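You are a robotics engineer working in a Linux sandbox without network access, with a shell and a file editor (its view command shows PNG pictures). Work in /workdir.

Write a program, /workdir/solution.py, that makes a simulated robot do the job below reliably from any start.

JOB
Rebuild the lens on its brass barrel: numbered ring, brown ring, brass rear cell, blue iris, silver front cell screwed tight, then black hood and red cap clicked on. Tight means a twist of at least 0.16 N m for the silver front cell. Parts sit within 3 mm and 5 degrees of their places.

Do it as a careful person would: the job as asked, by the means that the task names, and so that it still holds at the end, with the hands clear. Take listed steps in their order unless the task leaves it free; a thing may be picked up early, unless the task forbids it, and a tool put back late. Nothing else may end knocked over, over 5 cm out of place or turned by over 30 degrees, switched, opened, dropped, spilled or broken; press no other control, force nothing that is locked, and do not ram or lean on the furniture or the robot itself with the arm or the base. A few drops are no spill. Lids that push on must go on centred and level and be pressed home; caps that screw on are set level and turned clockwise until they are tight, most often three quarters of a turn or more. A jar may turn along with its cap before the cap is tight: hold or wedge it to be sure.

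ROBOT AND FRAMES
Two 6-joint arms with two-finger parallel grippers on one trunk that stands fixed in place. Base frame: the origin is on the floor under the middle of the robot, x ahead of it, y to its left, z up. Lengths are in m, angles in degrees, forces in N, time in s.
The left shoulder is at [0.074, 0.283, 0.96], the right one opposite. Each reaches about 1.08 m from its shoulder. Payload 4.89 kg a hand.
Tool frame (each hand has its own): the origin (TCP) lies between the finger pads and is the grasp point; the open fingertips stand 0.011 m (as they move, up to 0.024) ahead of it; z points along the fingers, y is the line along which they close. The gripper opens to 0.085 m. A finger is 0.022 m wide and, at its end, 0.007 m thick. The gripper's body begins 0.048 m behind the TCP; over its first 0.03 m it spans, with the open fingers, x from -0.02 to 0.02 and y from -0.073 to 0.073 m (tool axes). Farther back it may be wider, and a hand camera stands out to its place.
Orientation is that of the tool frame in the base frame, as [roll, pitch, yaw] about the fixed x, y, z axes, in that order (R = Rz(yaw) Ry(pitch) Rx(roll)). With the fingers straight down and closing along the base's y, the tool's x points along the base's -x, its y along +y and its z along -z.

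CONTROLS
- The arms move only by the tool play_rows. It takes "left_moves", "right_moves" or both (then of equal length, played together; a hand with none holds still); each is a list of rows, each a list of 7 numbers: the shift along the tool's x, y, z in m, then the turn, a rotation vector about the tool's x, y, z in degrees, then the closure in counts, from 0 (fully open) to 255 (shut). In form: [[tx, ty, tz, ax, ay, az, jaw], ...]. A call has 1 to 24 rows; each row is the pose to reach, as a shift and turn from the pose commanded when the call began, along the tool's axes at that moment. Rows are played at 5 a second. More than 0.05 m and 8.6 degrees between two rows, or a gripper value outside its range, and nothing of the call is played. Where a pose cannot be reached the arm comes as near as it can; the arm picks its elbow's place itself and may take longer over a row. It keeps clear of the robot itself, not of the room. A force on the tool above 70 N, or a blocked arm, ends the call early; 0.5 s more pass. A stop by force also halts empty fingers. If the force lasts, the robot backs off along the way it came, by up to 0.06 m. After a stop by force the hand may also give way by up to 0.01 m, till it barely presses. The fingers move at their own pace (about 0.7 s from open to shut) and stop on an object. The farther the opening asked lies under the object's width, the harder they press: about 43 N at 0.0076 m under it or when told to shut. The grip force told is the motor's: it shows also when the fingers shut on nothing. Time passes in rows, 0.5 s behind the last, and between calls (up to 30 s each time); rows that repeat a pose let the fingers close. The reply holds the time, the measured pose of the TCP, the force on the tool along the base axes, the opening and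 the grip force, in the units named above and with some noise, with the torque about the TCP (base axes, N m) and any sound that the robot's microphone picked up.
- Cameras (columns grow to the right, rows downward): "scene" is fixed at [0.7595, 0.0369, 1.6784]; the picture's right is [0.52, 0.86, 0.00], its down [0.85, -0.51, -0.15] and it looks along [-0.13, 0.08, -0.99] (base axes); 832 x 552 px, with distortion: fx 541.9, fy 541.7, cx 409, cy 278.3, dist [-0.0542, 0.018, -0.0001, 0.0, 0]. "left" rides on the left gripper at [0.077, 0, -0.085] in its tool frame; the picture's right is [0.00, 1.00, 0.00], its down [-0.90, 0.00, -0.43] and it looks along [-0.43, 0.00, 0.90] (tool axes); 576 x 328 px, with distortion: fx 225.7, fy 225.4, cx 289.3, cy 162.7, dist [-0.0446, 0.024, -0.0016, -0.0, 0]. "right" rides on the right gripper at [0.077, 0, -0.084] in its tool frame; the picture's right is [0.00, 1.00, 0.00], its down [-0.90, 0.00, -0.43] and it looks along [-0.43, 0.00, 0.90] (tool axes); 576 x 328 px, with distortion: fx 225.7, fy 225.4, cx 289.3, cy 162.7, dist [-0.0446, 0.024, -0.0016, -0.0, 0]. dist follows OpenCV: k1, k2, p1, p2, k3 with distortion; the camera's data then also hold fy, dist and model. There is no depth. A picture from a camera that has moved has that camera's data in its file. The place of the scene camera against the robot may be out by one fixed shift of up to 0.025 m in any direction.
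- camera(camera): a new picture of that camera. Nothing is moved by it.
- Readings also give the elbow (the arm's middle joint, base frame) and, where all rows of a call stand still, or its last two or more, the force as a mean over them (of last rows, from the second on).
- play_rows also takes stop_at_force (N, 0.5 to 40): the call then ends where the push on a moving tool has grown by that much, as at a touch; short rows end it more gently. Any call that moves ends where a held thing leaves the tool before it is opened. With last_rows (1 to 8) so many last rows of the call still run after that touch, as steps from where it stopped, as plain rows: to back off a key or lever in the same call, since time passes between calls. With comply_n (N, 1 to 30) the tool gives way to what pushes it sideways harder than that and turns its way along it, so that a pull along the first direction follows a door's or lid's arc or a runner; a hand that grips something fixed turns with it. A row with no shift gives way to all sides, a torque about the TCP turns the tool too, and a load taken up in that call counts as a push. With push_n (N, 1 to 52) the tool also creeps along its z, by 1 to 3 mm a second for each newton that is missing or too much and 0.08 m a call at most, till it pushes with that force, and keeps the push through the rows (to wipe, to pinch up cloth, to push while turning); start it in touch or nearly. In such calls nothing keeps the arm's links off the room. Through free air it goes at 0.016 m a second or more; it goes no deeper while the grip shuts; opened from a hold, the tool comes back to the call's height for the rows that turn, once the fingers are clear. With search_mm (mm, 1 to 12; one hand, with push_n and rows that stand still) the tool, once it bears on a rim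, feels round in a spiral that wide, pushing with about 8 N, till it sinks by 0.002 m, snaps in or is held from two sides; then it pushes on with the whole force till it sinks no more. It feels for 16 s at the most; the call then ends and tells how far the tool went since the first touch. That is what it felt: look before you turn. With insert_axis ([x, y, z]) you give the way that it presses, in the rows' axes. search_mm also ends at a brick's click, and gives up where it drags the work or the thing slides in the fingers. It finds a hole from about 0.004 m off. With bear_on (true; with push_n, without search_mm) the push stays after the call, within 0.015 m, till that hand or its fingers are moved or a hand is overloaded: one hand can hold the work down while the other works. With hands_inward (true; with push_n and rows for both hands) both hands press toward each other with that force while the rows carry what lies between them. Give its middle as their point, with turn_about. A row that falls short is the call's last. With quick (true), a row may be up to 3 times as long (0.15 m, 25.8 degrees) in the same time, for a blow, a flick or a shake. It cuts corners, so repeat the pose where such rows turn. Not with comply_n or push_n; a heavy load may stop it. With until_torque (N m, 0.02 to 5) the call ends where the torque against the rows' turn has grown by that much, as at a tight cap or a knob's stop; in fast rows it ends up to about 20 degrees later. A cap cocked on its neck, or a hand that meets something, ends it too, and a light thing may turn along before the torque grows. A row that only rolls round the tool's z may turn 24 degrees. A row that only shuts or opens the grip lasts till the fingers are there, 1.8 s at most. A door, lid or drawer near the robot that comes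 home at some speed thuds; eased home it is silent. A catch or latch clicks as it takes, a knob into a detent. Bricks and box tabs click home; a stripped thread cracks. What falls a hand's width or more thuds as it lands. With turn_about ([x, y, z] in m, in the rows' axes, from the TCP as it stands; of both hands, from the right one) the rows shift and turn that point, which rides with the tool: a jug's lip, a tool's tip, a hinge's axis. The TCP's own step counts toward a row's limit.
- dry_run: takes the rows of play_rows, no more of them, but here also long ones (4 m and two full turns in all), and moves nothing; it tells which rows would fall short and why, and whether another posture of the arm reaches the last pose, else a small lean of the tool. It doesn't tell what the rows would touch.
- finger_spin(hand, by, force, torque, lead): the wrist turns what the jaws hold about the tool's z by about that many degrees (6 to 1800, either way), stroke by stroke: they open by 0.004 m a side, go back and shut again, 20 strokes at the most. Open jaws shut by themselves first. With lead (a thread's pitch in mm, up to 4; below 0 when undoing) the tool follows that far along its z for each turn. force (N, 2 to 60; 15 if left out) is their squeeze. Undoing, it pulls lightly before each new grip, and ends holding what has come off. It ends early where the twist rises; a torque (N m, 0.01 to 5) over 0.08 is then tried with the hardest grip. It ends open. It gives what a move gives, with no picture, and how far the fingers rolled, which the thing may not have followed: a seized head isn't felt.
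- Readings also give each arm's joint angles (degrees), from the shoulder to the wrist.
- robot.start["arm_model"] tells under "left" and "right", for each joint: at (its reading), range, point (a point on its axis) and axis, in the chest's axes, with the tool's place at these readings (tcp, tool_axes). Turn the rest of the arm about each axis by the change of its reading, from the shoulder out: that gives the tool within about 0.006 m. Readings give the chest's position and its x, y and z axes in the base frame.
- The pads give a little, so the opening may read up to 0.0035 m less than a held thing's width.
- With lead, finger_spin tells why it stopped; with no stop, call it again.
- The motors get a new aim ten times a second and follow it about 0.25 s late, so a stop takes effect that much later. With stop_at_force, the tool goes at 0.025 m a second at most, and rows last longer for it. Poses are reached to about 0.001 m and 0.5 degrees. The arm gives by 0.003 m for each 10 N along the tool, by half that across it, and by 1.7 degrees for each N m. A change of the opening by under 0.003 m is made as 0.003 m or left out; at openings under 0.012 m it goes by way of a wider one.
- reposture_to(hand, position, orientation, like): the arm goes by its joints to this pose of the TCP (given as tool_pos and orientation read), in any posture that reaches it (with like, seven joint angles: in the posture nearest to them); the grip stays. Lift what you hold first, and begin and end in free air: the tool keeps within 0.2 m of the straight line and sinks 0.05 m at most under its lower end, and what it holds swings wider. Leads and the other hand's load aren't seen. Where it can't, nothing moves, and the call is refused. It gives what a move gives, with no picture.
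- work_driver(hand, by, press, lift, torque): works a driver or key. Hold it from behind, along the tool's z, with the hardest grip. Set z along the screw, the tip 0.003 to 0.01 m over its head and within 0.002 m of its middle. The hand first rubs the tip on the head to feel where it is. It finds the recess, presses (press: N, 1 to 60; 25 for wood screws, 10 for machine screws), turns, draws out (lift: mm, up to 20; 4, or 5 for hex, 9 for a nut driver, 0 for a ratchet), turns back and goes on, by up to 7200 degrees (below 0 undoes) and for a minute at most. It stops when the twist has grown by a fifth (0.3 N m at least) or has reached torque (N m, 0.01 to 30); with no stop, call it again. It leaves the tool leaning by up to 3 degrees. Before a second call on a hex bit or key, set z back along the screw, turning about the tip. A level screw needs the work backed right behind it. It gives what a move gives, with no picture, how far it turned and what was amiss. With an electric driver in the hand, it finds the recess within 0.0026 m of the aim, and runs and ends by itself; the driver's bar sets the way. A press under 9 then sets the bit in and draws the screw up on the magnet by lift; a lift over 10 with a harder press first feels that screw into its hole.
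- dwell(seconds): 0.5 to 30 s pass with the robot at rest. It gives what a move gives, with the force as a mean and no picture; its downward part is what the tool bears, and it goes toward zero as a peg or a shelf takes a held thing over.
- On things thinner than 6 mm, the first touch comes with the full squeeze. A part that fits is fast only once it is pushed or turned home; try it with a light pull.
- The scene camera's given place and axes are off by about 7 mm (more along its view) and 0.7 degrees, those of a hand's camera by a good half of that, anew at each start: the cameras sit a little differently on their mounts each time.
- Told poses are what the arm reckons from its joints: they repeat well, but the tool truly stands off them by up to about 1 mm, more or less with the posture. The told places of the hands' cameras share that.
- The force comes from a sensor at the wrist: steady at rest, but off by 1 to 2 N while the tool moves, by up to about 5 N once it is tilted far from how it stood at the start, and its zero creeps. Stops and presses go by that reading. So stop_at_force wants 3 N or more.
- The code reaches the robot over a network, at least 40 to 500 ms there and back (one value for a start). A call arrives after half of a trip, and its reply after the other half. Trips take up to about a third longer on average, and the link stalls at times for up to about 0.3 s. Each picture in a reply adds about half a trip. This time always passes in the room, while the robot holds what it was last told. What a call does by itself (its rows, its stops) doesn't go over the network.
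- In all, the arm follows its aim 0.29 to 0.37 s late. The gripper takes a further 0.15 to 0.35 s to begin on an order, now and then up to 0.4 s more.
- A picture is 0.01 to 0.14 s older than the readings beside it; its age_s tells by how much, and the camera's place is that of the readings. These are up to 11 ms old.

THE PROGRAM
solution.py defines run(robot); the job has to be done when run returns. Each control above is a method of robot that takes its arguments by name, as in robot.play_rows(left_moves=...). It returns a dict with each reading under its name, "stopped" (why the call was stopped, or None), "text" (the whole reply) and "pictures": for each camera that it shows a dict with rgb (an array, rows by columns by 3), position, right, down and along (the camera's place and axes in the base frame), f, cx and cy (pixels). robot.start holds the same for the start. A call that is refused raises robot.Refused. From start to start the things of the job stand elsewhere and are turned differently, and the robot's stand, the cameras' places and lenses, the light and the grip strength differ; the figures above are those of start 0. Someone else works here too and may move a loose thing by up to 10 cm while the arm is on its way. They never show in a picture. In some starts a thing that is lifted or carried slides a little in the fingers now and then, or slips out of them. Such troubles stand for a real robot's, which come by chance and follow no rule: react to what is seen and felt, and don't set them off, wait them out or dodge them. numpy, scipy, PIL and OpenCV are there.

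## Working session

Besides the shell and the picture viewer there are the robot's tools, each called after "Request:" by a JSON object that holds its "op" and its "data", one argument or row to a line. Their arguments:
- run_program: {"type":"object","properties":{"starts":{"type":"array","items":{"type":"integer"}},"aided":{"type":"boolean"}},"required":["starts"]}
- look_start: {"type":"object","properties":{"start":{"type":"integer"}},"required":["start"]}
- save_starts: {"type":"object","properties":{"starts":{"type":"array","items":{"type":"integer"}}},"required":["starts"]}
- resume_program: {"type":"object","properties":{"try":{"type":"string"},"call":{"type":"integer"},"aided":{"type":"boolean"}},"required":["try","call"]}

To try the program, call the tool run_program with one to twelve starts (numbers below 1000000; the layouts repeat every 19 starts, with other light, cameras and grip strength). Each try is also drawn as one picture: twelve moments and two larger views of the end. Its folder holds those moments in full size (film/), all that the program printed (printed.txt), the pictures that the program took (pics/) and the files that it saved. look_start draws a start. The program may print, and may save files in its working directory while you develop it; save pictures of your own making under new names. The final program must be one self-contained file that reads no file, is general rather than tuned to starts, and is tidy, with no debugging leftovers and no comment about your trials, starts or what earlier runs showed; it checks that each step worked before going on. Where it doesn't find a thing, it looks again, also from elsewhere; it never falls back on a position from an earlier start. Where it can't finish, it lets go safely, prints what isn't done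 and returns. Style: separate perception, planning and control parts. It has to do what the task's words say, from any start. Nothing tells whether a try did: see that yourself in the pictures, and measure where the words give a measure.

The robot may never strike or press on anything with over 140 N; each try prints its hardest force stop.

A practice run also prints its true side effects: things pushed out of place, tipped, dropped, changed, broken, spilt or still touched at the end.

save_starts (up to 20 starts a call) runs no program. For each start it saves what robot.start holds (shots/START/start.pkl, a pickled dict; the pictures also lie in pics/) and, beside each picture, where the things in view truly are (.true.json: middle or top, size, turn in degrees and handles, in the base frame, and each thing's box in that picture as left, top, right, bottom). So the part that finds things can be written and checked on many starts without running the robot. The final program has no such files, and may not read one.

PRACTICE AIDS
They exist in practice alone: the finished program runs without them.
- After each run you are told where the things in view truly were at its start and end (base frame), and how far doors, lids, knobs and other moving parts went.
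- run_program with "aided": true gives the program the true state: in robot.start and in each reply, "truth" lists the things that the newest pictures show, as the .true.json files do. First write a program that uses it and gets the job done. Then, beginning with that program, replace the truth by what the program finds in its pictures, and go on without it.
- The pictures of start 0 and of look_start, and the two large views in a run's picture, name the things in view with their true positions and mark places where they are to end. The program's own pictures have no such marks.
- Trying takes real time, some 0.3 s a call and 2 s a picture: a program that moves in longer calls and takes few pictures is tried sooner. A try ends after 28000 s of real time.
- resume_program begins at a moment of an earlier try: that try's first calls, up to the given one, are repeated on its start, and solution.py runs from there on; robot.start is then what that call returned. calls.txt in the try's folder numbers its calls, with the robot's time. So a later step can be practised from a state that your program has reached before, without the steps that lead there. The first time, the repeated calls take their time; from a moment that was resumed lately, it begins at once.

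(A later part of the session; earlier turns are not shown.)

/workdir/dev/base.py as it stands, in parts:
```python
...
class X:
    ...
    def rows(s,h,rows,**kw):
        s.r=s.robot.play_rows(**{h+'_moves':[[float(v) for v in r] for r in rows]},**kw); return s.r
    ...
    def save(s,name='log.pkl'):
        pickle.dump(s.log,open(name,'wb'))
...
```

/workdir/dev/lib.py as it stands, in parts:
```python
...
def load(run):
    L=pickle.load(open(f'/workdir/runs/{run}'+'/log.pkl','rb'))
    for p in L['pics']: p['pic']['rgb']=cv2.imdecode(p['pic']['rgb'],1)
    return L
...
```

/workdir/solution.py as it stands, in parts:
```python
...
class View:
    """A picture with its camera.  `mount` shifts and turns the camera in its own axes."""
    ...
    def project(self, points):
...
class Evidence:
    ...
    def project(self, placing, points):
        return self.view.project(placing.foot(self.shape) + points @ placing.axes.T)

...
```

Request:
{"op": "run_program", "data": {
  "starts": [1007,1008,1009,1010,1011,1012,1013,1014,1015,1016]
}}

```text
start 1007: the program ran to its end; ended at 649 s after 260 calls; force stops 0; side effects: none; picture: runs/018_start1007/film.png
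truly, at the start (base frame, m): numbered aperture ring middle [0.711, 0.03, 0.746], turned -18.0 degrees; brown focus ring middle [0.872, 0.069, 0.75], turned -27.0 degrees; brass rear cell middle [0.898, -0.02, 0.749], turned -135.0 degrees; blue iris middle [0.546, 0.147, 0.747], turned -65.0 degrees; silver front cell middle [0.643, 0.249, 0.755], turned -147.0 degrees; short black hood middle [0.802, -0.058, 0.752], turned -38.0 degrees; red slip cap middle [0.745, 0.222, 0.746], turned -57.0 degrees; drying dish middle [0.799, 0.333, 0.761], turned -45.0 degrees
truly, at the end (base frame, m): numbered aperture ring middle [0.785, 0.113, 0.766], turned 44.0 degrees; brown focus ring middle [0.785, 0.114, 0.782], turned 21.0 degrees; silver front cell middle [0.785, 0.113, 0.807], turned -77.0 degrees; short black hood middle [0.785, 0.113, 0.827], turned -3.0 degrees; red slip cap middle [0.785, 0.113, 0.836], turned -10.0 degrees; drying dish middle [0.799, 0.333, 0.761], turned -45.0 degrees
truly, parts that move: grey filter case lid turns from 0 (shut) to 125 (open) degrees: -0 at the start, -0 to -0 on the way, -0 at the end
The lens is rebuilt.

start 1008: the program ran to its end; ended at 617 s after 251 calls; force stops 0; side effects: none; picture: runs/018_start1008/film.png
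truly, at the start (base frame, m): numbered aperture ring middle [0.702, -0.058, 0.746], turned -81.0 degrees; brown focus ring middle [0.851, -0.035, 0.75], turned -42.0 degrees; brass rear cell middle [0.916, -0.138, 0.749], turned 142.0 degrees; blue iris middle [0.546, 0.102, 0.747], turned -64.0 degrees; silver front cell middle [0.646, 0.194, 0.755], turned 142.0 degrees; short black hood middle [0.76, -0.129, 0.752], turned -50.0 degrees; red slip cap middle [0.687, 0.122, 0.746], turned -31.0 degrees
truly, at the end (base frame, m): numbered aperture ring middle [0.785, 0.043, 0.766], turned -51.0 degrees; brown focus ring middle [0.785, 0.042, 0.782], turned 30.0 degrees; silver front cell middle [0.785, 0.042, 0.807], turned 99.0 degrees; short black hood middle [0.785, 0.042, 0.827], turned -41.0 degrees; red slip cap middle [0.785, 0.042, 0.836], turned -68.0 degrees
truly, parts that move: grey filter case lid turns from 0 (shut) to 125 (open) degrees: -0 at the start, -0 to -0 on the way, -0 at the end
numbered ring: it is no longer where it was seen
The lens is rebuilt.

start 1009: the program ran to its end; ended at 512 s after 240 calls; force stops 0; side effects: none; picture: runs/018_start1009/film.png
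truly, at the start (base frame, m): numbered aperture ring middle [0.637, 0.022, 0.746], turned -38.0 degrees; brown focus ring middle [0.875, -0.043, 0.75], turned 65.0 degrees; brass rear cell middle [0.879, -0.158, 0.749], turned -40.0 degrees; blue iris middle [0.575, 0.09, 0.747], turned -21.0 degrees; silver front cell middle [0.644, 0.203, 0.755], turned -44.0 degrees; short black hood middle [0.745, -0.108, 0.752], turned -45.0 degrees; red slip cap middle [0.759, 0.144, 0.746], turned 151.0 degrees; silica gel jar lid middle [0.926, 0.403, 0.84], turned -30.0 degrees; drying dish middle [0.799, 0.262, 0.761], turned -45.0 degrees; silica gel jar middle [0.926, 0.403, 0.792], turned -30.0 degrees
truly, at the end (base frame, m): numbered aperture ring middle [0.785, 0.042, 0.766], turned 18.0 degrees; brown focus ring middle [0.785, 0.042, 0.782], turned 88.0 degrees; silver front cell middle [0.785, 0.042, 0.807], turned -44.0 degrees; short black hood middle [0.785, 0.042, 0.827], turned -10.0 degrees; red slip cap middle [0.785, 0.042, 0.836], turned -143.0 degrees
The lens is rebuilt.

start 1010: the program ran to its end; ended at 534 s after 236 calls; force stops 0; side effects: none; picture: runs/018_start1010/film.png
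truly, at the start (base frame, m): numbered aperture ring middle [0.521, 0.109, 0.746], turned -47.0 degrees; brown focus ring middle [0.588, 0.019, 0.75], turned 11.0 degrees; brass rear cell middle [0.791, -0.17, 0.749], turned -10.0 degrees; blue iris middle [0.489, 0.176, 0.747], turned -43.0 degrees; silver front cell middle [0.557, 0.239, 0.755], turned -15.0 degrees; short black hood middle [0.663, -0.029, 0.752], turned -35.0 degrees; red slip cap middle [0.604, 0.158, 0.746], turned -47.0 degrees; silica gel jar lid middle [0.82, 0.439, 0.84], turned -30.0 degrees; drying dish middle [0.693, 0.297, 0.761], turned -45.0 degrees; silica gel jar middle [0.82, 0.439, 0.792], turned -30.0 degrees
truly, at the end (base frame, m): numbered aperture ring middle [0.678, 0.078, 0.766], turned -155.0 degrees; brown focus ring middle [0.679, 0.078, 0.782], turned 9.0 degrees; brass rear cell middle [0.679, 0.078, 0.801], turned -55.0 degrees; silver front cell middle [0.679, 0.078, 0.807], turned -54.0 degrees; short black hood middle [0.679, 0.078, 0.827], turned -80.0 degrees; red slip cap middle [0.679, 0.078, 0.836], turned 57.0 degrees; silica gel jar lid middle [0.82, 0.439, 0.84], turned -30.0 degrees; drying dish middle [0.693, 0.297, 0.761], turned -45.0 degrees; silica gel jar middle [0.82, 0.439, 0.792], turned -30.0 degrees
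truly, parts that move: lens cleaner pump head slides from 0 (shut) to 5 (open) mm: -0 at the start, -0 to -0 on the way, -0 at the end; grey filter case lid turns from 0 (shut) to 125 (open) degrees: -0 at the start, -0 to -0 on the way, -0 at the end
The lens is rebuilt.

start 1011: the program ran to its end; ended at 781 s after 339 calls; force stops 0; side effects: none; picture: runs/018_start1011/film.png
truly, at the start (base frame, m): numbered aperture ring middle [0.744, 0.082, 0.746], turned 161.0 degrees; brown focus ring middle [0.811, 0.009, 0.75], turned -60.0 degrees; brass rear cell middle [1.05, -0.13, 0.749], turned 54.0 degrees; blue iris middle [0.66, 0.143, 0.747], turned -40.0 degrees; silver front cell middle [0.705, 0.256, 0.755], turned 20.0 degrees; short black hood middle [0.952, 0.066, 0.752], turned 92.0 degrees; red slip cap middle [0.806, 0.233, 0.746], turned -41.0 degrees; drying dish middle [0.87, 0.333, 0.761], turned -45.0 degrees
truly, at the end (base frame, m): numbered aperture ring middle [0.856, 0.113, 0.766], turned 179.0 degrees; brown focus ring middle [0.856, 0.113, 0.782], turned -8.0 degrees; silver front cell middle [0.856, 0.113, 0.807], turned 16.0 degrees; short black hood middle [0.856, 0.113, 0.827], turned 137.0 degrees; red slip cap middle [0.856, 0.113, 0.836], turned -5.0 degrees
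truly, parts that move: lens cleaner pump head slides from 0 (shut) to 5 (open) mm: -0 at the start, -0 to -0 on the way, -0 at the end; grey filter case lid turns from 0 (shut) to 125 (open) degrees: -0 at the start, -0 to -0 on the way, -0 at the end; wide-angle lens focus ring turns from 0 (shut) to 120 (open) degrees: 0 at the start, 0 to 0 on the way, 0 at the end
brass rear cell: it slipped out of the fingers
brass rear cell: it slipped out of the fingers
The lens is rebuilt.

start 1012: the program ran to its end; ended at 549 s after 253 calls; force stops 0; side effects: none; picture: runs/018_start1012/film.png
truly, at the start (base frame, m): numbered aperture ring middle [0.57, -0.013, 0.746], turned -59.0 degrees; brown focus ring middle [0.637, -0.11, 0.75], turned -66.0 degrees; brass rear cell middle [0.769, -0.124, 0.749], turned -81.0 degrees; blue iris middle [0.491, 0.022, 0.747], turned -72.0 degrees; silver front cell middle [0.562, 0.115, 0.755], turned -29.0 degrees; short black hood middle [0.807, -0.185, 0.752], turned -36.0 degrees; red slip cap middle [0.629, 0.052, 0.746], turned -50.0 degrees; drying dish middle [0.728, 0.191, 0.761], turned -45.0 degrees; silica gel jar lid middle [0.856, 0.332, 0.84], turned -30.0 degrees; silica gel jar middle [0.856, 0.332, 0.792], turned -30.0 degrees
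truly, at the end (base frame, m): numbered aperture ring middle [0.715, -0.028, 0.766], turned -68.0 degrees; brown focus ring middle [0.714, -0.028, 0.782], turned -88.0 degrees; brass rear cell middle [0.715, -0.028, 0.801], turned -29.0 degrees; silver front cell middle [0.714, -0.028, 0.807], turned -95.0 degrees; short black hood middle [0.714, -0.028, 0.827], turned -35.0 degrees; red slip cap middle [0.714, -0.028, 0.836], turned -44.0 degrees; silica gel jar lid middle [0.856, 0.332, 0.84], turned -30.0 degrees
truly, parts that move: lens cleaner pump head slides from 0 (shut) to 5 (open) mm: -0 at the start, -0 to -0 on the way, -0 at the end
brown ring: it slipped out of the fingers
The lens is rebuilt.

start 1013: the program ran to its end; ended at 574 s after 269 calls; force stops 0; side effects: none; picture: runs/018_start1013/film.png
truly, at the start (base frame, m): numbered aperture ring middle [0.589, 0.012, 0.746], turned -34.0 degrees; brown focus ring middle [0.877, -0.064, 0.75], turned -24.0 degrees; brass rear cell middle [0.877, -0.164, 0.749], turned -48.0 degrees; blue iris middle [0.54, 0.087, 0.747], turned -40.0 degrees; silver front cell middle [0.638, 0.18, 0.755], turned -52.0 degrees; short black hood middle [0.767, -0.143, 0.752], turned -73.0 degrees; red slip cap middle [0.67, 0.1, 0.746], turned -32.0 degrees; drying dish middle [0.764, 0.226, 0.761], turned -45.0 degrees
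truly, at the end (base frame, m): numbered aperture ring middle [0.749, 0.007, 0.766], turned -12.0 degrees; brown focus ring middle [0.75, 0.007, 0.782], turned -58.0 degrees; silver front cell middle [0.75, 0.007, 0.807], turned 8.0 degrees; short black hood middle [0.75, 0.007, 0.827], turned -67.0 degrees; red slip cap middle [0.75, 0.007, 0.836], turned -10.0 degrees
truly, parts that move: grey filter case lid turns from 0 (shut) to 125 (open) degrees: -0 at the start, -0 to -0 on the way, -0 at the end
numbered ring: it is no longer where it was seen
blue iris: it slipped out of the fingers
The lens is rebuilt.

start 1014: the program ran to its end; ended at 594 s after 235 calls; force stops 0; side effects: none; picture: runs/018_start1014/film.png
truly, at the start (base frame, m): numbered aperture ring middle [0.537, 0.047, 0.746], turned -31.0 degrees; brown focus ring middle [0.742, 0.0, 0.75], turned -22.0 degrees; brass rear cell middle [0.681, -0.177, 0.749], turned 146.0 degrees; blue iris middle [0.462, 0.105, 0.747], turned -72.0 degrees; silver front cell middle [0.523, 0.189, 0.755], turned -44.0 degrees; short black hood middle [0.602, -0.078, 0.752], turned -46.0 degrees; red slip cap middle [0.59, 0.131, 0.746], turned -56.0 degrees; drying dish middle [0.658, 0.262, 0.761], turned -45.0 degrees; silica gel jar lid middle [0.785, 0.403, 0.84], turned -30.0 degrees; silica gel jar middle [0.785, 0.403, 0.792], turned -30.0 degrees
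truly, at the end (base frame, m): numbered aperture ring middle [0.644, 0.042, 0.766], turned -22.0 degrees; brown focus ring middle [0.643, 0.042, 0.782], turned 15.0 degrees; silver front cell middle [0.643, 0.042, 0.807], turned -12.0 degrees; short black hood middle [0.643, 0.042, 0.827], turned -10.0 degrees; red slip cap middle [0.643, 0.042, 0.836], turned -17.0 degrees; silica gel jar lid middle [0.785, 0.403, 0.84], turned -30.0 degrees; drying dish middle [0.658, 0.262, 0.761], turned -45.0 degrees; silica gel jar middle [0.785, 0.403, 0.792], turned -30.0 degrees
The lens is rebuilt.

start 1015: the program ran to its end; ended at 723 s after 275 calls; force stops 0; side effects: none; picture: runs/018_start1015/film.png
truly, at the start (base frame, m): numbered aperture ring middle [0.567, 0.015, 0.746], turned -52.0 degrees; brown focus ring middle [0.664, -0.033, 0.75], turned -104.0 degrees; brass rear cell middle [0.82, -0.216, 0.749], turned -50.0 degrees; blue iris middle [0.57, 0.109, 0.747], turned -23.0 degrees; silver front cell middle [0.597, 0.188, 0.755], turned -47.0 degrees; short black hood middle [0.772, -0.082, 0.752], turned -8.0 degrees; red slip cap middle [0.656, 0.126, 0.746], turned -52.0 degrees; drying dish middle [0.728, 0.262, 0.761], turned -45.0 degrees; silica gel jar lid middle [0.856, 0.403, 0.84], turned -30.0 degrees; silica gel jar middle [0.856, 0.403, 0.792], turned -30.0 degrees
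truly, at the end (base frame, m): numbered aperture ring middle [0.714, 0.042, 0.766], turned -27.0 degrees; brown focus ring middle [0.714, 0.042, 0.782], turned -20.0 degrees; silver front cell middle [0.714, 0.042, 0.807], turned -104.0 degrees; short black hood middle [0.714, 0.042, 0.827], turned 47.0 degrees; red slip cap middle [0.714, 0.042, 0.836], turned 49.0 degrees; silica gel jar lid middle [0.856, 0.403, 0.84], turned -30.0 degrees; drying dish middle [0.728, 0.262, 0.761], turned -45.0 degrees
brown ring: it is no longer where it was seen
The lens is rebuilt.

start 1016: the program ran to its end; ended at 586 s after 253 calls; force stops 0; side effects: none; picture: runs/018_start1016/film.png
truly, at the start (base frame, m): numbered aperture ring middle [0.484, 0.058, 0.746], turned 27.0 degrees; brown focus ring middle [0.783, -0.042, 0.75], turned -40.0 degrees; brass rear cell middle [0.876, -0.135, 0.749], turned 35.0 degrees; blue iris middle [0.479, 0.157, 0.747], turned 136.0 degrees; silver front cell middle [0.528, 0.222, 0.755], turned -55.0 degrees; short black hood middle [0.652, -0.062, 0.752], turned 76.0 degrees; red slip cap middle [0.591, 0.138, 0.746], turned -55.0 degrees; silica gel jar lid middle [0.785, 0.403, 0.84], turned -30.0 degrees; silica gel jar middle [0.785, 0.403, 0.792], turned -30.0 degrees; drying dish middle [0.658, 0.262, 0.761], turned -45.0 degrees; lens cleaner pump head middle [0.976, 0.24, 0.875], slid to -0.0 (shut 0.0, open 0.005); lens cloth middle [0.825, 0.115, 0.743], its own corners [[0.699, 0.102, 0.744], [0.838, -0.011, 0.743], [0.951, 0.128, 0.745], [0.812, 0.242, 0.743]], 100% lying open; lens cleaner spray middle [0.976, 0.24, 0.801], turned -45.0 degrees; bench scale tare button middle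 [0.986, 0.448, 0.759], slid to -0.0 (shut 0.0, open 0.002)
truly, at the end (base frame, m): numbered aperture ring middle [0.643, 0.042, 0.766], turned 81.0 degrees; brown focus ring middle [0.643, 0.042, 0.782], turned -122.0 degrees; brass rear cell middle [0.643, 0.042, 0.801], turned -12.0 degrees; silver front cell middle [0.643, 0.042, 0.807], turned -67.0 degrees; short black hood middle [0.643, 0.042, 0.827], turned 41.0 degrees; red slip cap middle [0.643, 0.042, 0.836], turned 34.0 degrees; silica gel jar lid middle [0.785, 0.403, 0.84], turned -30.0 degrees; drying dish middle [0.658, 0.262, 0.761], turned -45.0 degrees; silica gel jar middle [0.785, 0.403, 0.792], turned -30.0 degrees
truly, parts that move: lens cleaner pump head slides from 0 (shut) to 5 (open) mm: -0 at the start, -0 to -0 on the way, -0 at the end; bench scale tare button slides from 0 (shut) to 2 (open) mm: -0 at the start, -0 to -0 on the way, -0 at the end; grey filter case lid turns from 0 (shut) to 125 (open) degrees: -0 at the start, -0 to -0 on the way, -0 at the end
numbered ring: it is no longer where it was seen
The lens is rebuilt.
```

```bash
cd /workdir && cmp solution.py dev/solution_final_candidate1.py && echo same
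ls runs/018_start1011 runs/018_start1011/film; head -c 1500 runs/018_start1011/calls.txt; echo; tail -n 60 runs/018_start1011/calls.txt | cut -c1-220
```

```text
same
runs/018_start1011:
calls.txt
film
film.png
pics
printed.txt
solution.py

runs/018_start1011/film:
00_0s.png
01_39s.png
02_63s.png
03_98s.png
04_142s.png
05_206s.png
06_254s.png
07_349s.png
08_494s.png
09_648s.png
10_694s.png
11_781s.png
1 1.7 s play_rows
2 3.9 s play_rows
3 5.0 s play_rows
4 5.1 s camera
5 6.6 s play_rows
6 12.1 s play_rows
7 12.2 s camera
8 16.0 s play_rows
9 16.1 s camera
10 17.9 s play_rows
11 18.0 s camera
12 21.8 s play_rows
13 25.3 s play_rows
14 25.4 s camera
15 27.0 s play_rows
16 27.1 s camera
17 30.9 s play_rows
18 31.0 s camera
19 32.8 s play_rows
20 32.9 s camera
21 35.0 s play_rows
22 39.1 s play_rows
23 43.5 s play_rows
24 44.6 s play_rows
25 44.7 s camera
26 48.5 s play_rows
27 48.6 s camera
28 50.2 s play_rows
29 50.3 s camera
30 54.1 s play_rows
31 57.7 s play_rows
32 57.8 s camera
33 59.5 s play_rows
34 59.6 s camera
35 63.4 s play_rows
36 63.5 s camera
37 65.1 s play_rows
38 65.2 s camera
39 66.8 s play_rows
40 68.7 s play_rows
41 70.6 s play_rows
42 74.4 s play_rows
43 76.1 s play_rows
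44 76.2 s camera
45 77.8 s play_rows
46 80.9 s play_rows
47 81.0 s camera
48 84.5 s play_rows
49 86.8 s play_rows
50 88.3 s play_rows
51 90.1 s play_rows
52 90.2 s camera
53 92.5 s play_rows
54 97.6 s play_rows
55 102.5 s play_rows
56 104.0 s play_rows
57 105.3 s play_rows
58 106.4 s play_rows
59 110.0 s play_rows
60 111.9 s play_rows
61 113.4 s play_rows
62 115.1 s play_rows
63 115.2 s camera
64 117.5 s play_rows
65 120.5 s play_rows
66 120.6 s camera
67 124.0 s play_rows
68 126.4 s play_rows
69 127.9 s play_rows
70 130.2 s play_rows
71 130.3 s camera
72 132.4 s play_rows
73 136.3 s play_rows
74 142.4 s play_rows
75 142.6 s camera
76 144.1 s play_rows
77 145.2 s play_rows
78 145.3 s camera
280 651.8 s play_rows
281 653.3 s play_rows
282 657.9 s play_rows
283 658.0 s camera
284 663.1 s play_rows
285 663.2 s camera
286 667.6 s play_rows
287 667.7 s camera
288 671.9 s play_rows
289 672.0 s camera
290 686.1 s play_rows
291 690.0 s play_rows
292 693.9 s play_rows
293 694.0 s camera
294 697.5 s play_rows
295 699.6 s play_rows
296 701.3 s play_rows
297 705.1 s play_rows
298 705.1 s camera
299 707.3 s play_rows
300 711.3 s play_rows
301 713.1 s play_rows
302 714.2 s play_rows
303 715.3 s play_rows
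304 716.9 s play_rows
305 719.0 s play_rows
306 721.3 s play_rows
307 723.6 s play_rows
308 725.1 s play_rows
309 726.3 s play_rows
310 728.0 s play_rows
311 729.3 s play_rows
312 731.2 s play_rows
313 732.6 s play_rows
314 734.5 s play_rows
315 734.6 s camera
316 736.9 s play_rows
317 741.4 s play_rows
318 741.5 s camera
319 744.9 s play_rows
320 747.0 s play_rows
321 749.0 s play_rows
322 750.9 s play_rows
323 751.0 s camera
324 753.2 s play_rows
325 757.2 s play_rows
326 758.7 s play_rows
327 759.8 s play_rows
328 761.5 s play_rows
329 762.9 s play_rows
330 764.0 s play_rows
331 766.3 s play_rows
332 768.6 s play_rows
333 769.8 s play_rows
334 771.5 s play_rows
335 772.8 s play_rows
336 774.9 s play_rows
337 776.2 s play_rows
338 779.7 s play_rows
339 780.8 s play_rows
```

View /workdir/runs/018_start1011/film.png

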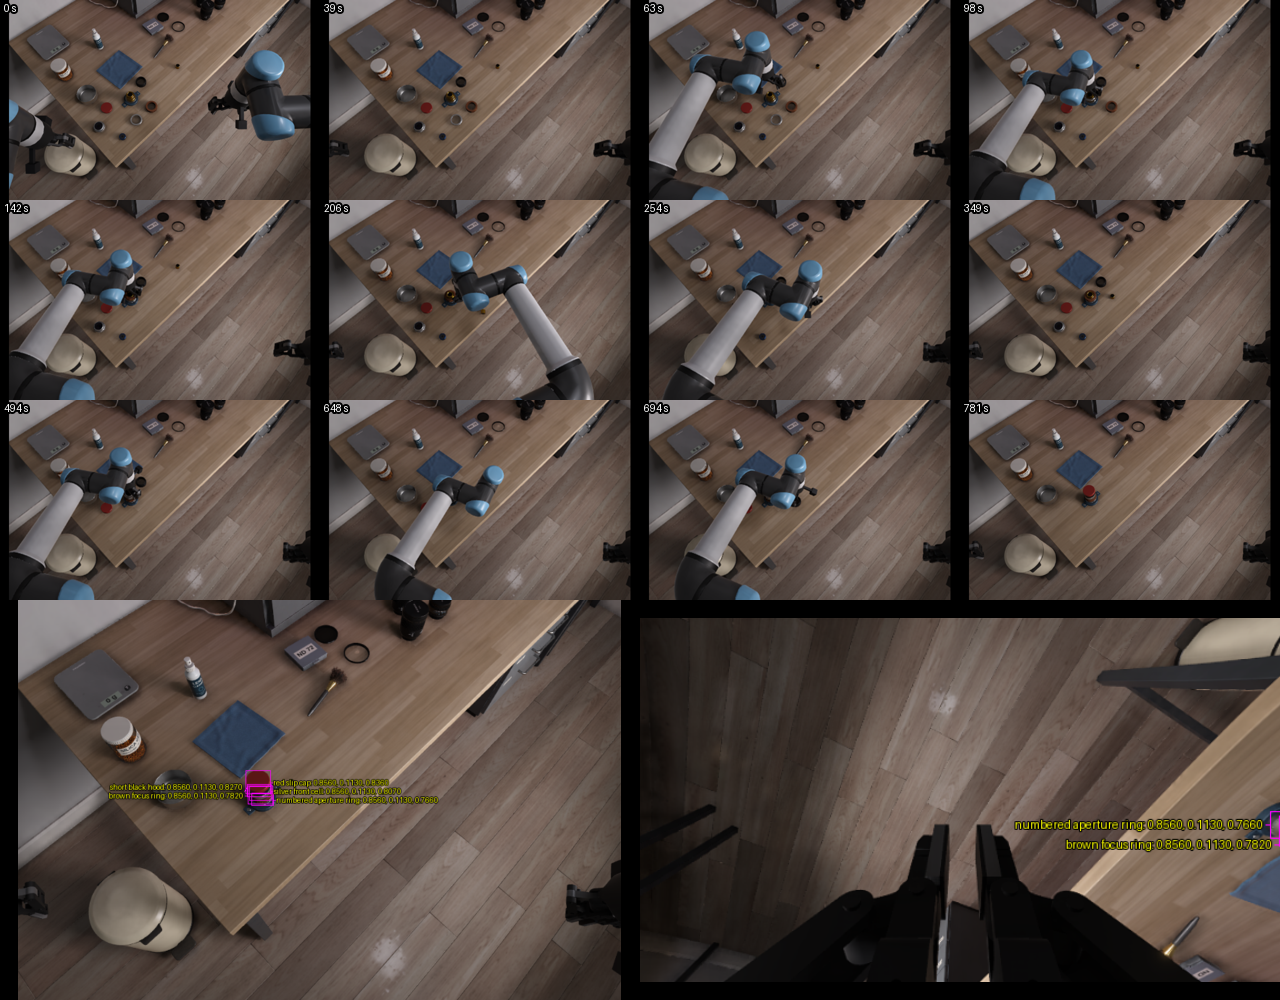

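```bash
cd /workdir && ls runs/018_start1011/pics | head -8; ls runs/018_start1011/pics | wc -l; cat runs/018_start1011/pics/$(ls runs/018_start1011/pics | grep json | tail -1); echo; cat dev/wrap.py; ls runs/018_start1011/pics | grep png | tr '\n' ' '
```

```text
000_left.json
000_left.png
000_right.json
000_right.png
000_scene.json
000_scene.png
004_scene.json
004_scene.png
122
{"position": [0.7801, 0.1296, 0.9724], "right": [0.2096, 0.9777, 0.0018], "down": [0.8834, -0.1902, 0.4284], "along": [0.4192, -0.0883, -0.9036], "f": 225.7, "cx": 289.3, "cy": 162.7, "fy": 225.4, "dist": [-0.0446, 0.024, -0.0016, -0.0, 0], "model": "radial", "age_s": 0.019}


# ======================= DEV WRAPPER =======================
import pickle as _pk, time as _tm, traceback as _tb
_F = None
_NOTE = [None]
_print = print
def print(*a):
    _F.write(' '.join(map(str, a)) + '\n')
    if not str(a[0]).startswith(' '): _print(*a)
_LOG = dict(calls=[], pics=[], fits=[])
_NAMES = dict(zip([p.name for p in PARTS], ['numbered aperture ring','brown focus ring','brass rear cell','blue iris','silver front cell','short black hood','red slip cap']))
class _Proxy:
    def __init__(s, robot):
        s.r = robot; s.start = robot.start; s.Refused = robot.Refused; s.n = 0; s.last = robot.start; s.truth = {}; s.told = {}
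    def __getattr__(s, name):
        def call(**kw):
            r = getattr(s.r, name)(**kw); s.n += 1
            for t in r.get('truth') or []:
                if t['name'] in _NAMES.values():
                    s.truth[t['name']] = t
            if name == 'camera':
                p = dict(r['pictures'][kw['camera']]); p['rgb'] = cv2.imencode('.png', p['rgb'])[1]
                _LOG['pics'].append(dict(n=s.n, mount=_JOB[0].arms[kw['camera']].mount if kw['camera'] != 'scene' else None, note=_NOTE[0], cam=kw['camera'], pic=p, truth=r.get('truth'), state={k: v for k, v in s.last.items() if k not in ('pictures', 'text', 'truth')}))
                print(f'   #{s.n} camera {kw["camera"]} pic {len(_LOG["pics"])-1}')
            else:
                s.last = r
                h = 'left' if 'left_moves' in kw or kw.get('hand') == 'left' else 'right'
                o = {k: v for k, v in kw.items() if 'moves' not in k}
                m = kw.get(h + '_moves', [[0] * 7])
                ex = [l for l in r['text'].split('\n') if not any(k in l for k in ('tool_pos','orientation:','wrist_force','moment:','grip_width','grasp_force','joint angles','elbow:','chest','time_s','joints allow','right_mean','left_mean','stopped in'))]
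                print(f'   #{s.n} t{r["time_s"]:.0f} {h[0]} {len(m)}x{np.round(np.array(m[-1][:3])*1e3,1).tolist()}{np.round(m[-1][3:]).astype(int).tolist()} {o or ""} ->', np.round(np.array(r[h+'_tool_pos'])*1e3,1).tolist(), r[h+'_orientation'], 'F', r[h+'_wrist_force'], 'M', r[h+'_moment'], 'w', round(r[h+'_grip_width']*1e3,1), r[h+'_grasp_force'], (r['stopped'] or '')[:150], ex or '')
            return r
        return call
def _fmt(v):
    if isinstance(v, np.ndarray): return str(np.round(v * 1e3, 2).tolist())
    if isinstance(v, Placing): return f'L({_fmt(v.spot)} l{v.lean:.0f} y{v.yaw:.0f})'
    if isinstance(v, Grasp): return f'G({v.side} {_fmt(v.pose)} w{v.width*1e3:.0f} hold {_fmt(v.hold)} ax {np.round(v.axis,2).tolist()} end {v.end_tilt} c{v.cost:.1f})'
    if isinstance(v, Pose): return f'P({_fmt(v.position)} y{v.yaw:.0f} t{v.tilt:.0f})'
    if isinstance(v, (Shape, Part)): return v.name
    if isinstance(v, Arm): return v.side
    if isinstance(v, (View, Job, Clutter)): return type(v).__name__
    if isinstance(v, (tuple, list)): return '(' + ','.join(map(_fmt, v)) + ')'
    if isinstance(v, float): return f'{v:.4g}'
    return str(v)
def _spy(f, name, before=False):
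    def g(*a, **k):
        if before: print(f' > {name}', _fmt(a[1:]))
        t0 = _tm.process_time(); r = f(*a, **k)
        tr = ''
        sh = [x for x in a if isinstance(x, Shape)]
        if sh and _NAMES.get(sh[0].name) in _P.truth:
            t = _P.truth[_NAMES[sh[0].name]]; tr = f'  TRUTH {t["centre"]} z {t["foot_top_z"]} tilt {t["tilt"]}'
        if not before: _LOG['fits'].append(dict(name=name, pic=len(_LOG['pics']) - 1, shape=sh and sh[0].name, args=[x for x in a if isinstance(x, np.ndarray)], mount=getattr(a[0], '_mount', None), res=getattr(r, '__dict__', r if isinstance(r, np.ndarray) else None)))
        if not before or r is not None: print(f' < {name}', '' if before else _fmt(a[1:3]), '=', _fmt(r), f'({_tm.process_time()-t0:.1f}s)', tr)
        return r
    return g
for _n in ('find_shape', 'find_slide', 'calibrate', 'find_placing', 'knurl_is_up'):
    if _n in globals(): globals()[_n] = _spy(globals()[_n], _n)
for _n, _f in list(vars(Job).items()):
    if callable(_f) and _n not in ('__init__', 'planner', 'ranked', 'held_foot', 'view_of', 'use', 'run', 'park', 'attempt', 'note') and not _n.startswith('_'):
        setattr(Job, _n, _spy(_f, _n, True))
_fine = Evidence.fine_score
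def _fs(self, placing):
    r = _fine(self, placing); _BEST.setdefault(id(placing), [placing]).append(r); return r
Evidence.fine_score = _fs
_BEST = {}
_fp = find_placing
def find_placing(*a, **k):
    _BEST.clear(); r = _fp(*a, **k)
    print('   rated', ' '.join(f'l{v[0].lean:.0f}y{v[0].yaw:.0f}:{np.mean(v[1:]):.2f}' for v in sorted(_BEST.values(), key=lambda v: -np.mean(v[1:]))[:5]))
    return r
Clutter.news = _spy(Clutter.news, 'news')
_remount = View.remount
def _rm(self, mount): self._mount = np.array(mount); _remount(self, mount)
View.remount = _rm
_JOB = [None]
_init = Job.__init__
def _ini(self, robot): _JOB[0] = self; _init(self, robot)
Job.__init__ = _ini
_run = run
def run(robot):
    global _P, _F
    _F = open('log.txt', 'w')
    _P = _Proxy(robot)
    try:
        _run(_P)
    except Exception:
        print(_tb.format_exc())
    finally:
        _F.close(); _pk.dump(_LOG, open('log.pkl', 'wb'))
000_left.png 000_right.png 000_scene.png 004_scene.png 008_right.png 010_right.png 013_right.png 017_right.png 019_right.png 022_right.png 024_right.png 031_left.png 033_left.png 036_left.png 040_left.png 042_left.png 045_left.png 047_left.png 055_left.png 059_left.png 065_left.png 080_left.png 084_left.png 090_left.png 096_left.png 099_left.png 118_right.png 122_right.png 134_scene.png 138_left.png 141_left.png 143_left.png 148_left.png 164_scene.png 166_left.png 168_left.png 170_left.png 175_left.png 193_scene.png 196_left.png 198_left.png 200_left.png 204_left.png 209_left.png 220_left.png 223_left.png 229_left.png 239_left.png 243_left.png 248_left.png 307_left.png 312_left.png 328_scene.png 330_left.png 332_left.png 334_left.png 339_left.png 344_left.png 362_left.png 365_left.png 370_left.png 
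```

```bash
cd /workdir && cat > dev/stack_pics.py <<'P'
import sys, json, glob, os, numpy as np, cv2
sys.path.insert(0,'/workdir')
import solution as S
from PIL import Image
out=sys.argv[1]; rows=[]
for spec in sys.argv[2:]:
    run,x,y=spec.split(','); foot=np.array([float(x),float(y),0.74]); tiles=[]
    for f in sorted(glob.glob(f'runs/{run}/pics/*_left.json')+glob.glob(f'runs/{run}/pics/*_right.json')):
        p=json.load(open(f)); p['rgb']=np.array(Image.open(f[:-4]+'png').convert('RGB'))
        ax=np.column_stack([p[k] for k in('right','down','along')])
        tool=ax@np.array([[0,1,0],[-0.9,0,-0.43],[-0.43,0,0.9]])
        tcp=np.array(p['position'])-tool@np.array([0.077,0,-0.085])
        if np.linalg.norm((tcp-foot)[:2])>0.006: continue
        v=S.View(p); u,w=v.project(foot+[0,0,0.07]).astype(int)
        img=cv2.copyMakeBorder(p['rgb'],100,100,100,100,cv2.BORDER_CONSTANT)[w+100-62:w+100+48,u+100-48:u+100+48]
        img=(255*(img/255.)**0.7).astype(np.uint8)
        img=cv2.resize(img,(240,275),interpolation=cv2.INTER_CUBIC)
        cv2.putText(img,run[-4:]+' '+os.path.basename(f)[:3],(3,14),0,0.5,(255,255,0),1)
        tiles.append(img)
    rows.append(np.hstack(tiles[-4:-1]))
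while len(rows)%2: rows.append(rows[0]*0)
Image.fromarray(np.vstack([np.hstack(rows[i:i+2]) for i in range(0,len(rows),2)])).save(out)
P
python3 dev/stack_pics.py pics/stack018.png 018_start1007,.785,.113 018_start1008,.785,.042 018_start1009,.785,.042 018_start1010,.679,.078 018_start1011,.856,.113 018_start1012,.714,-.028 018_start1013,.75,.007 018_start1014,.643,.042 018_start1015,.714,.042 018_start1016,.643,.042
```

```text
(no output)
```

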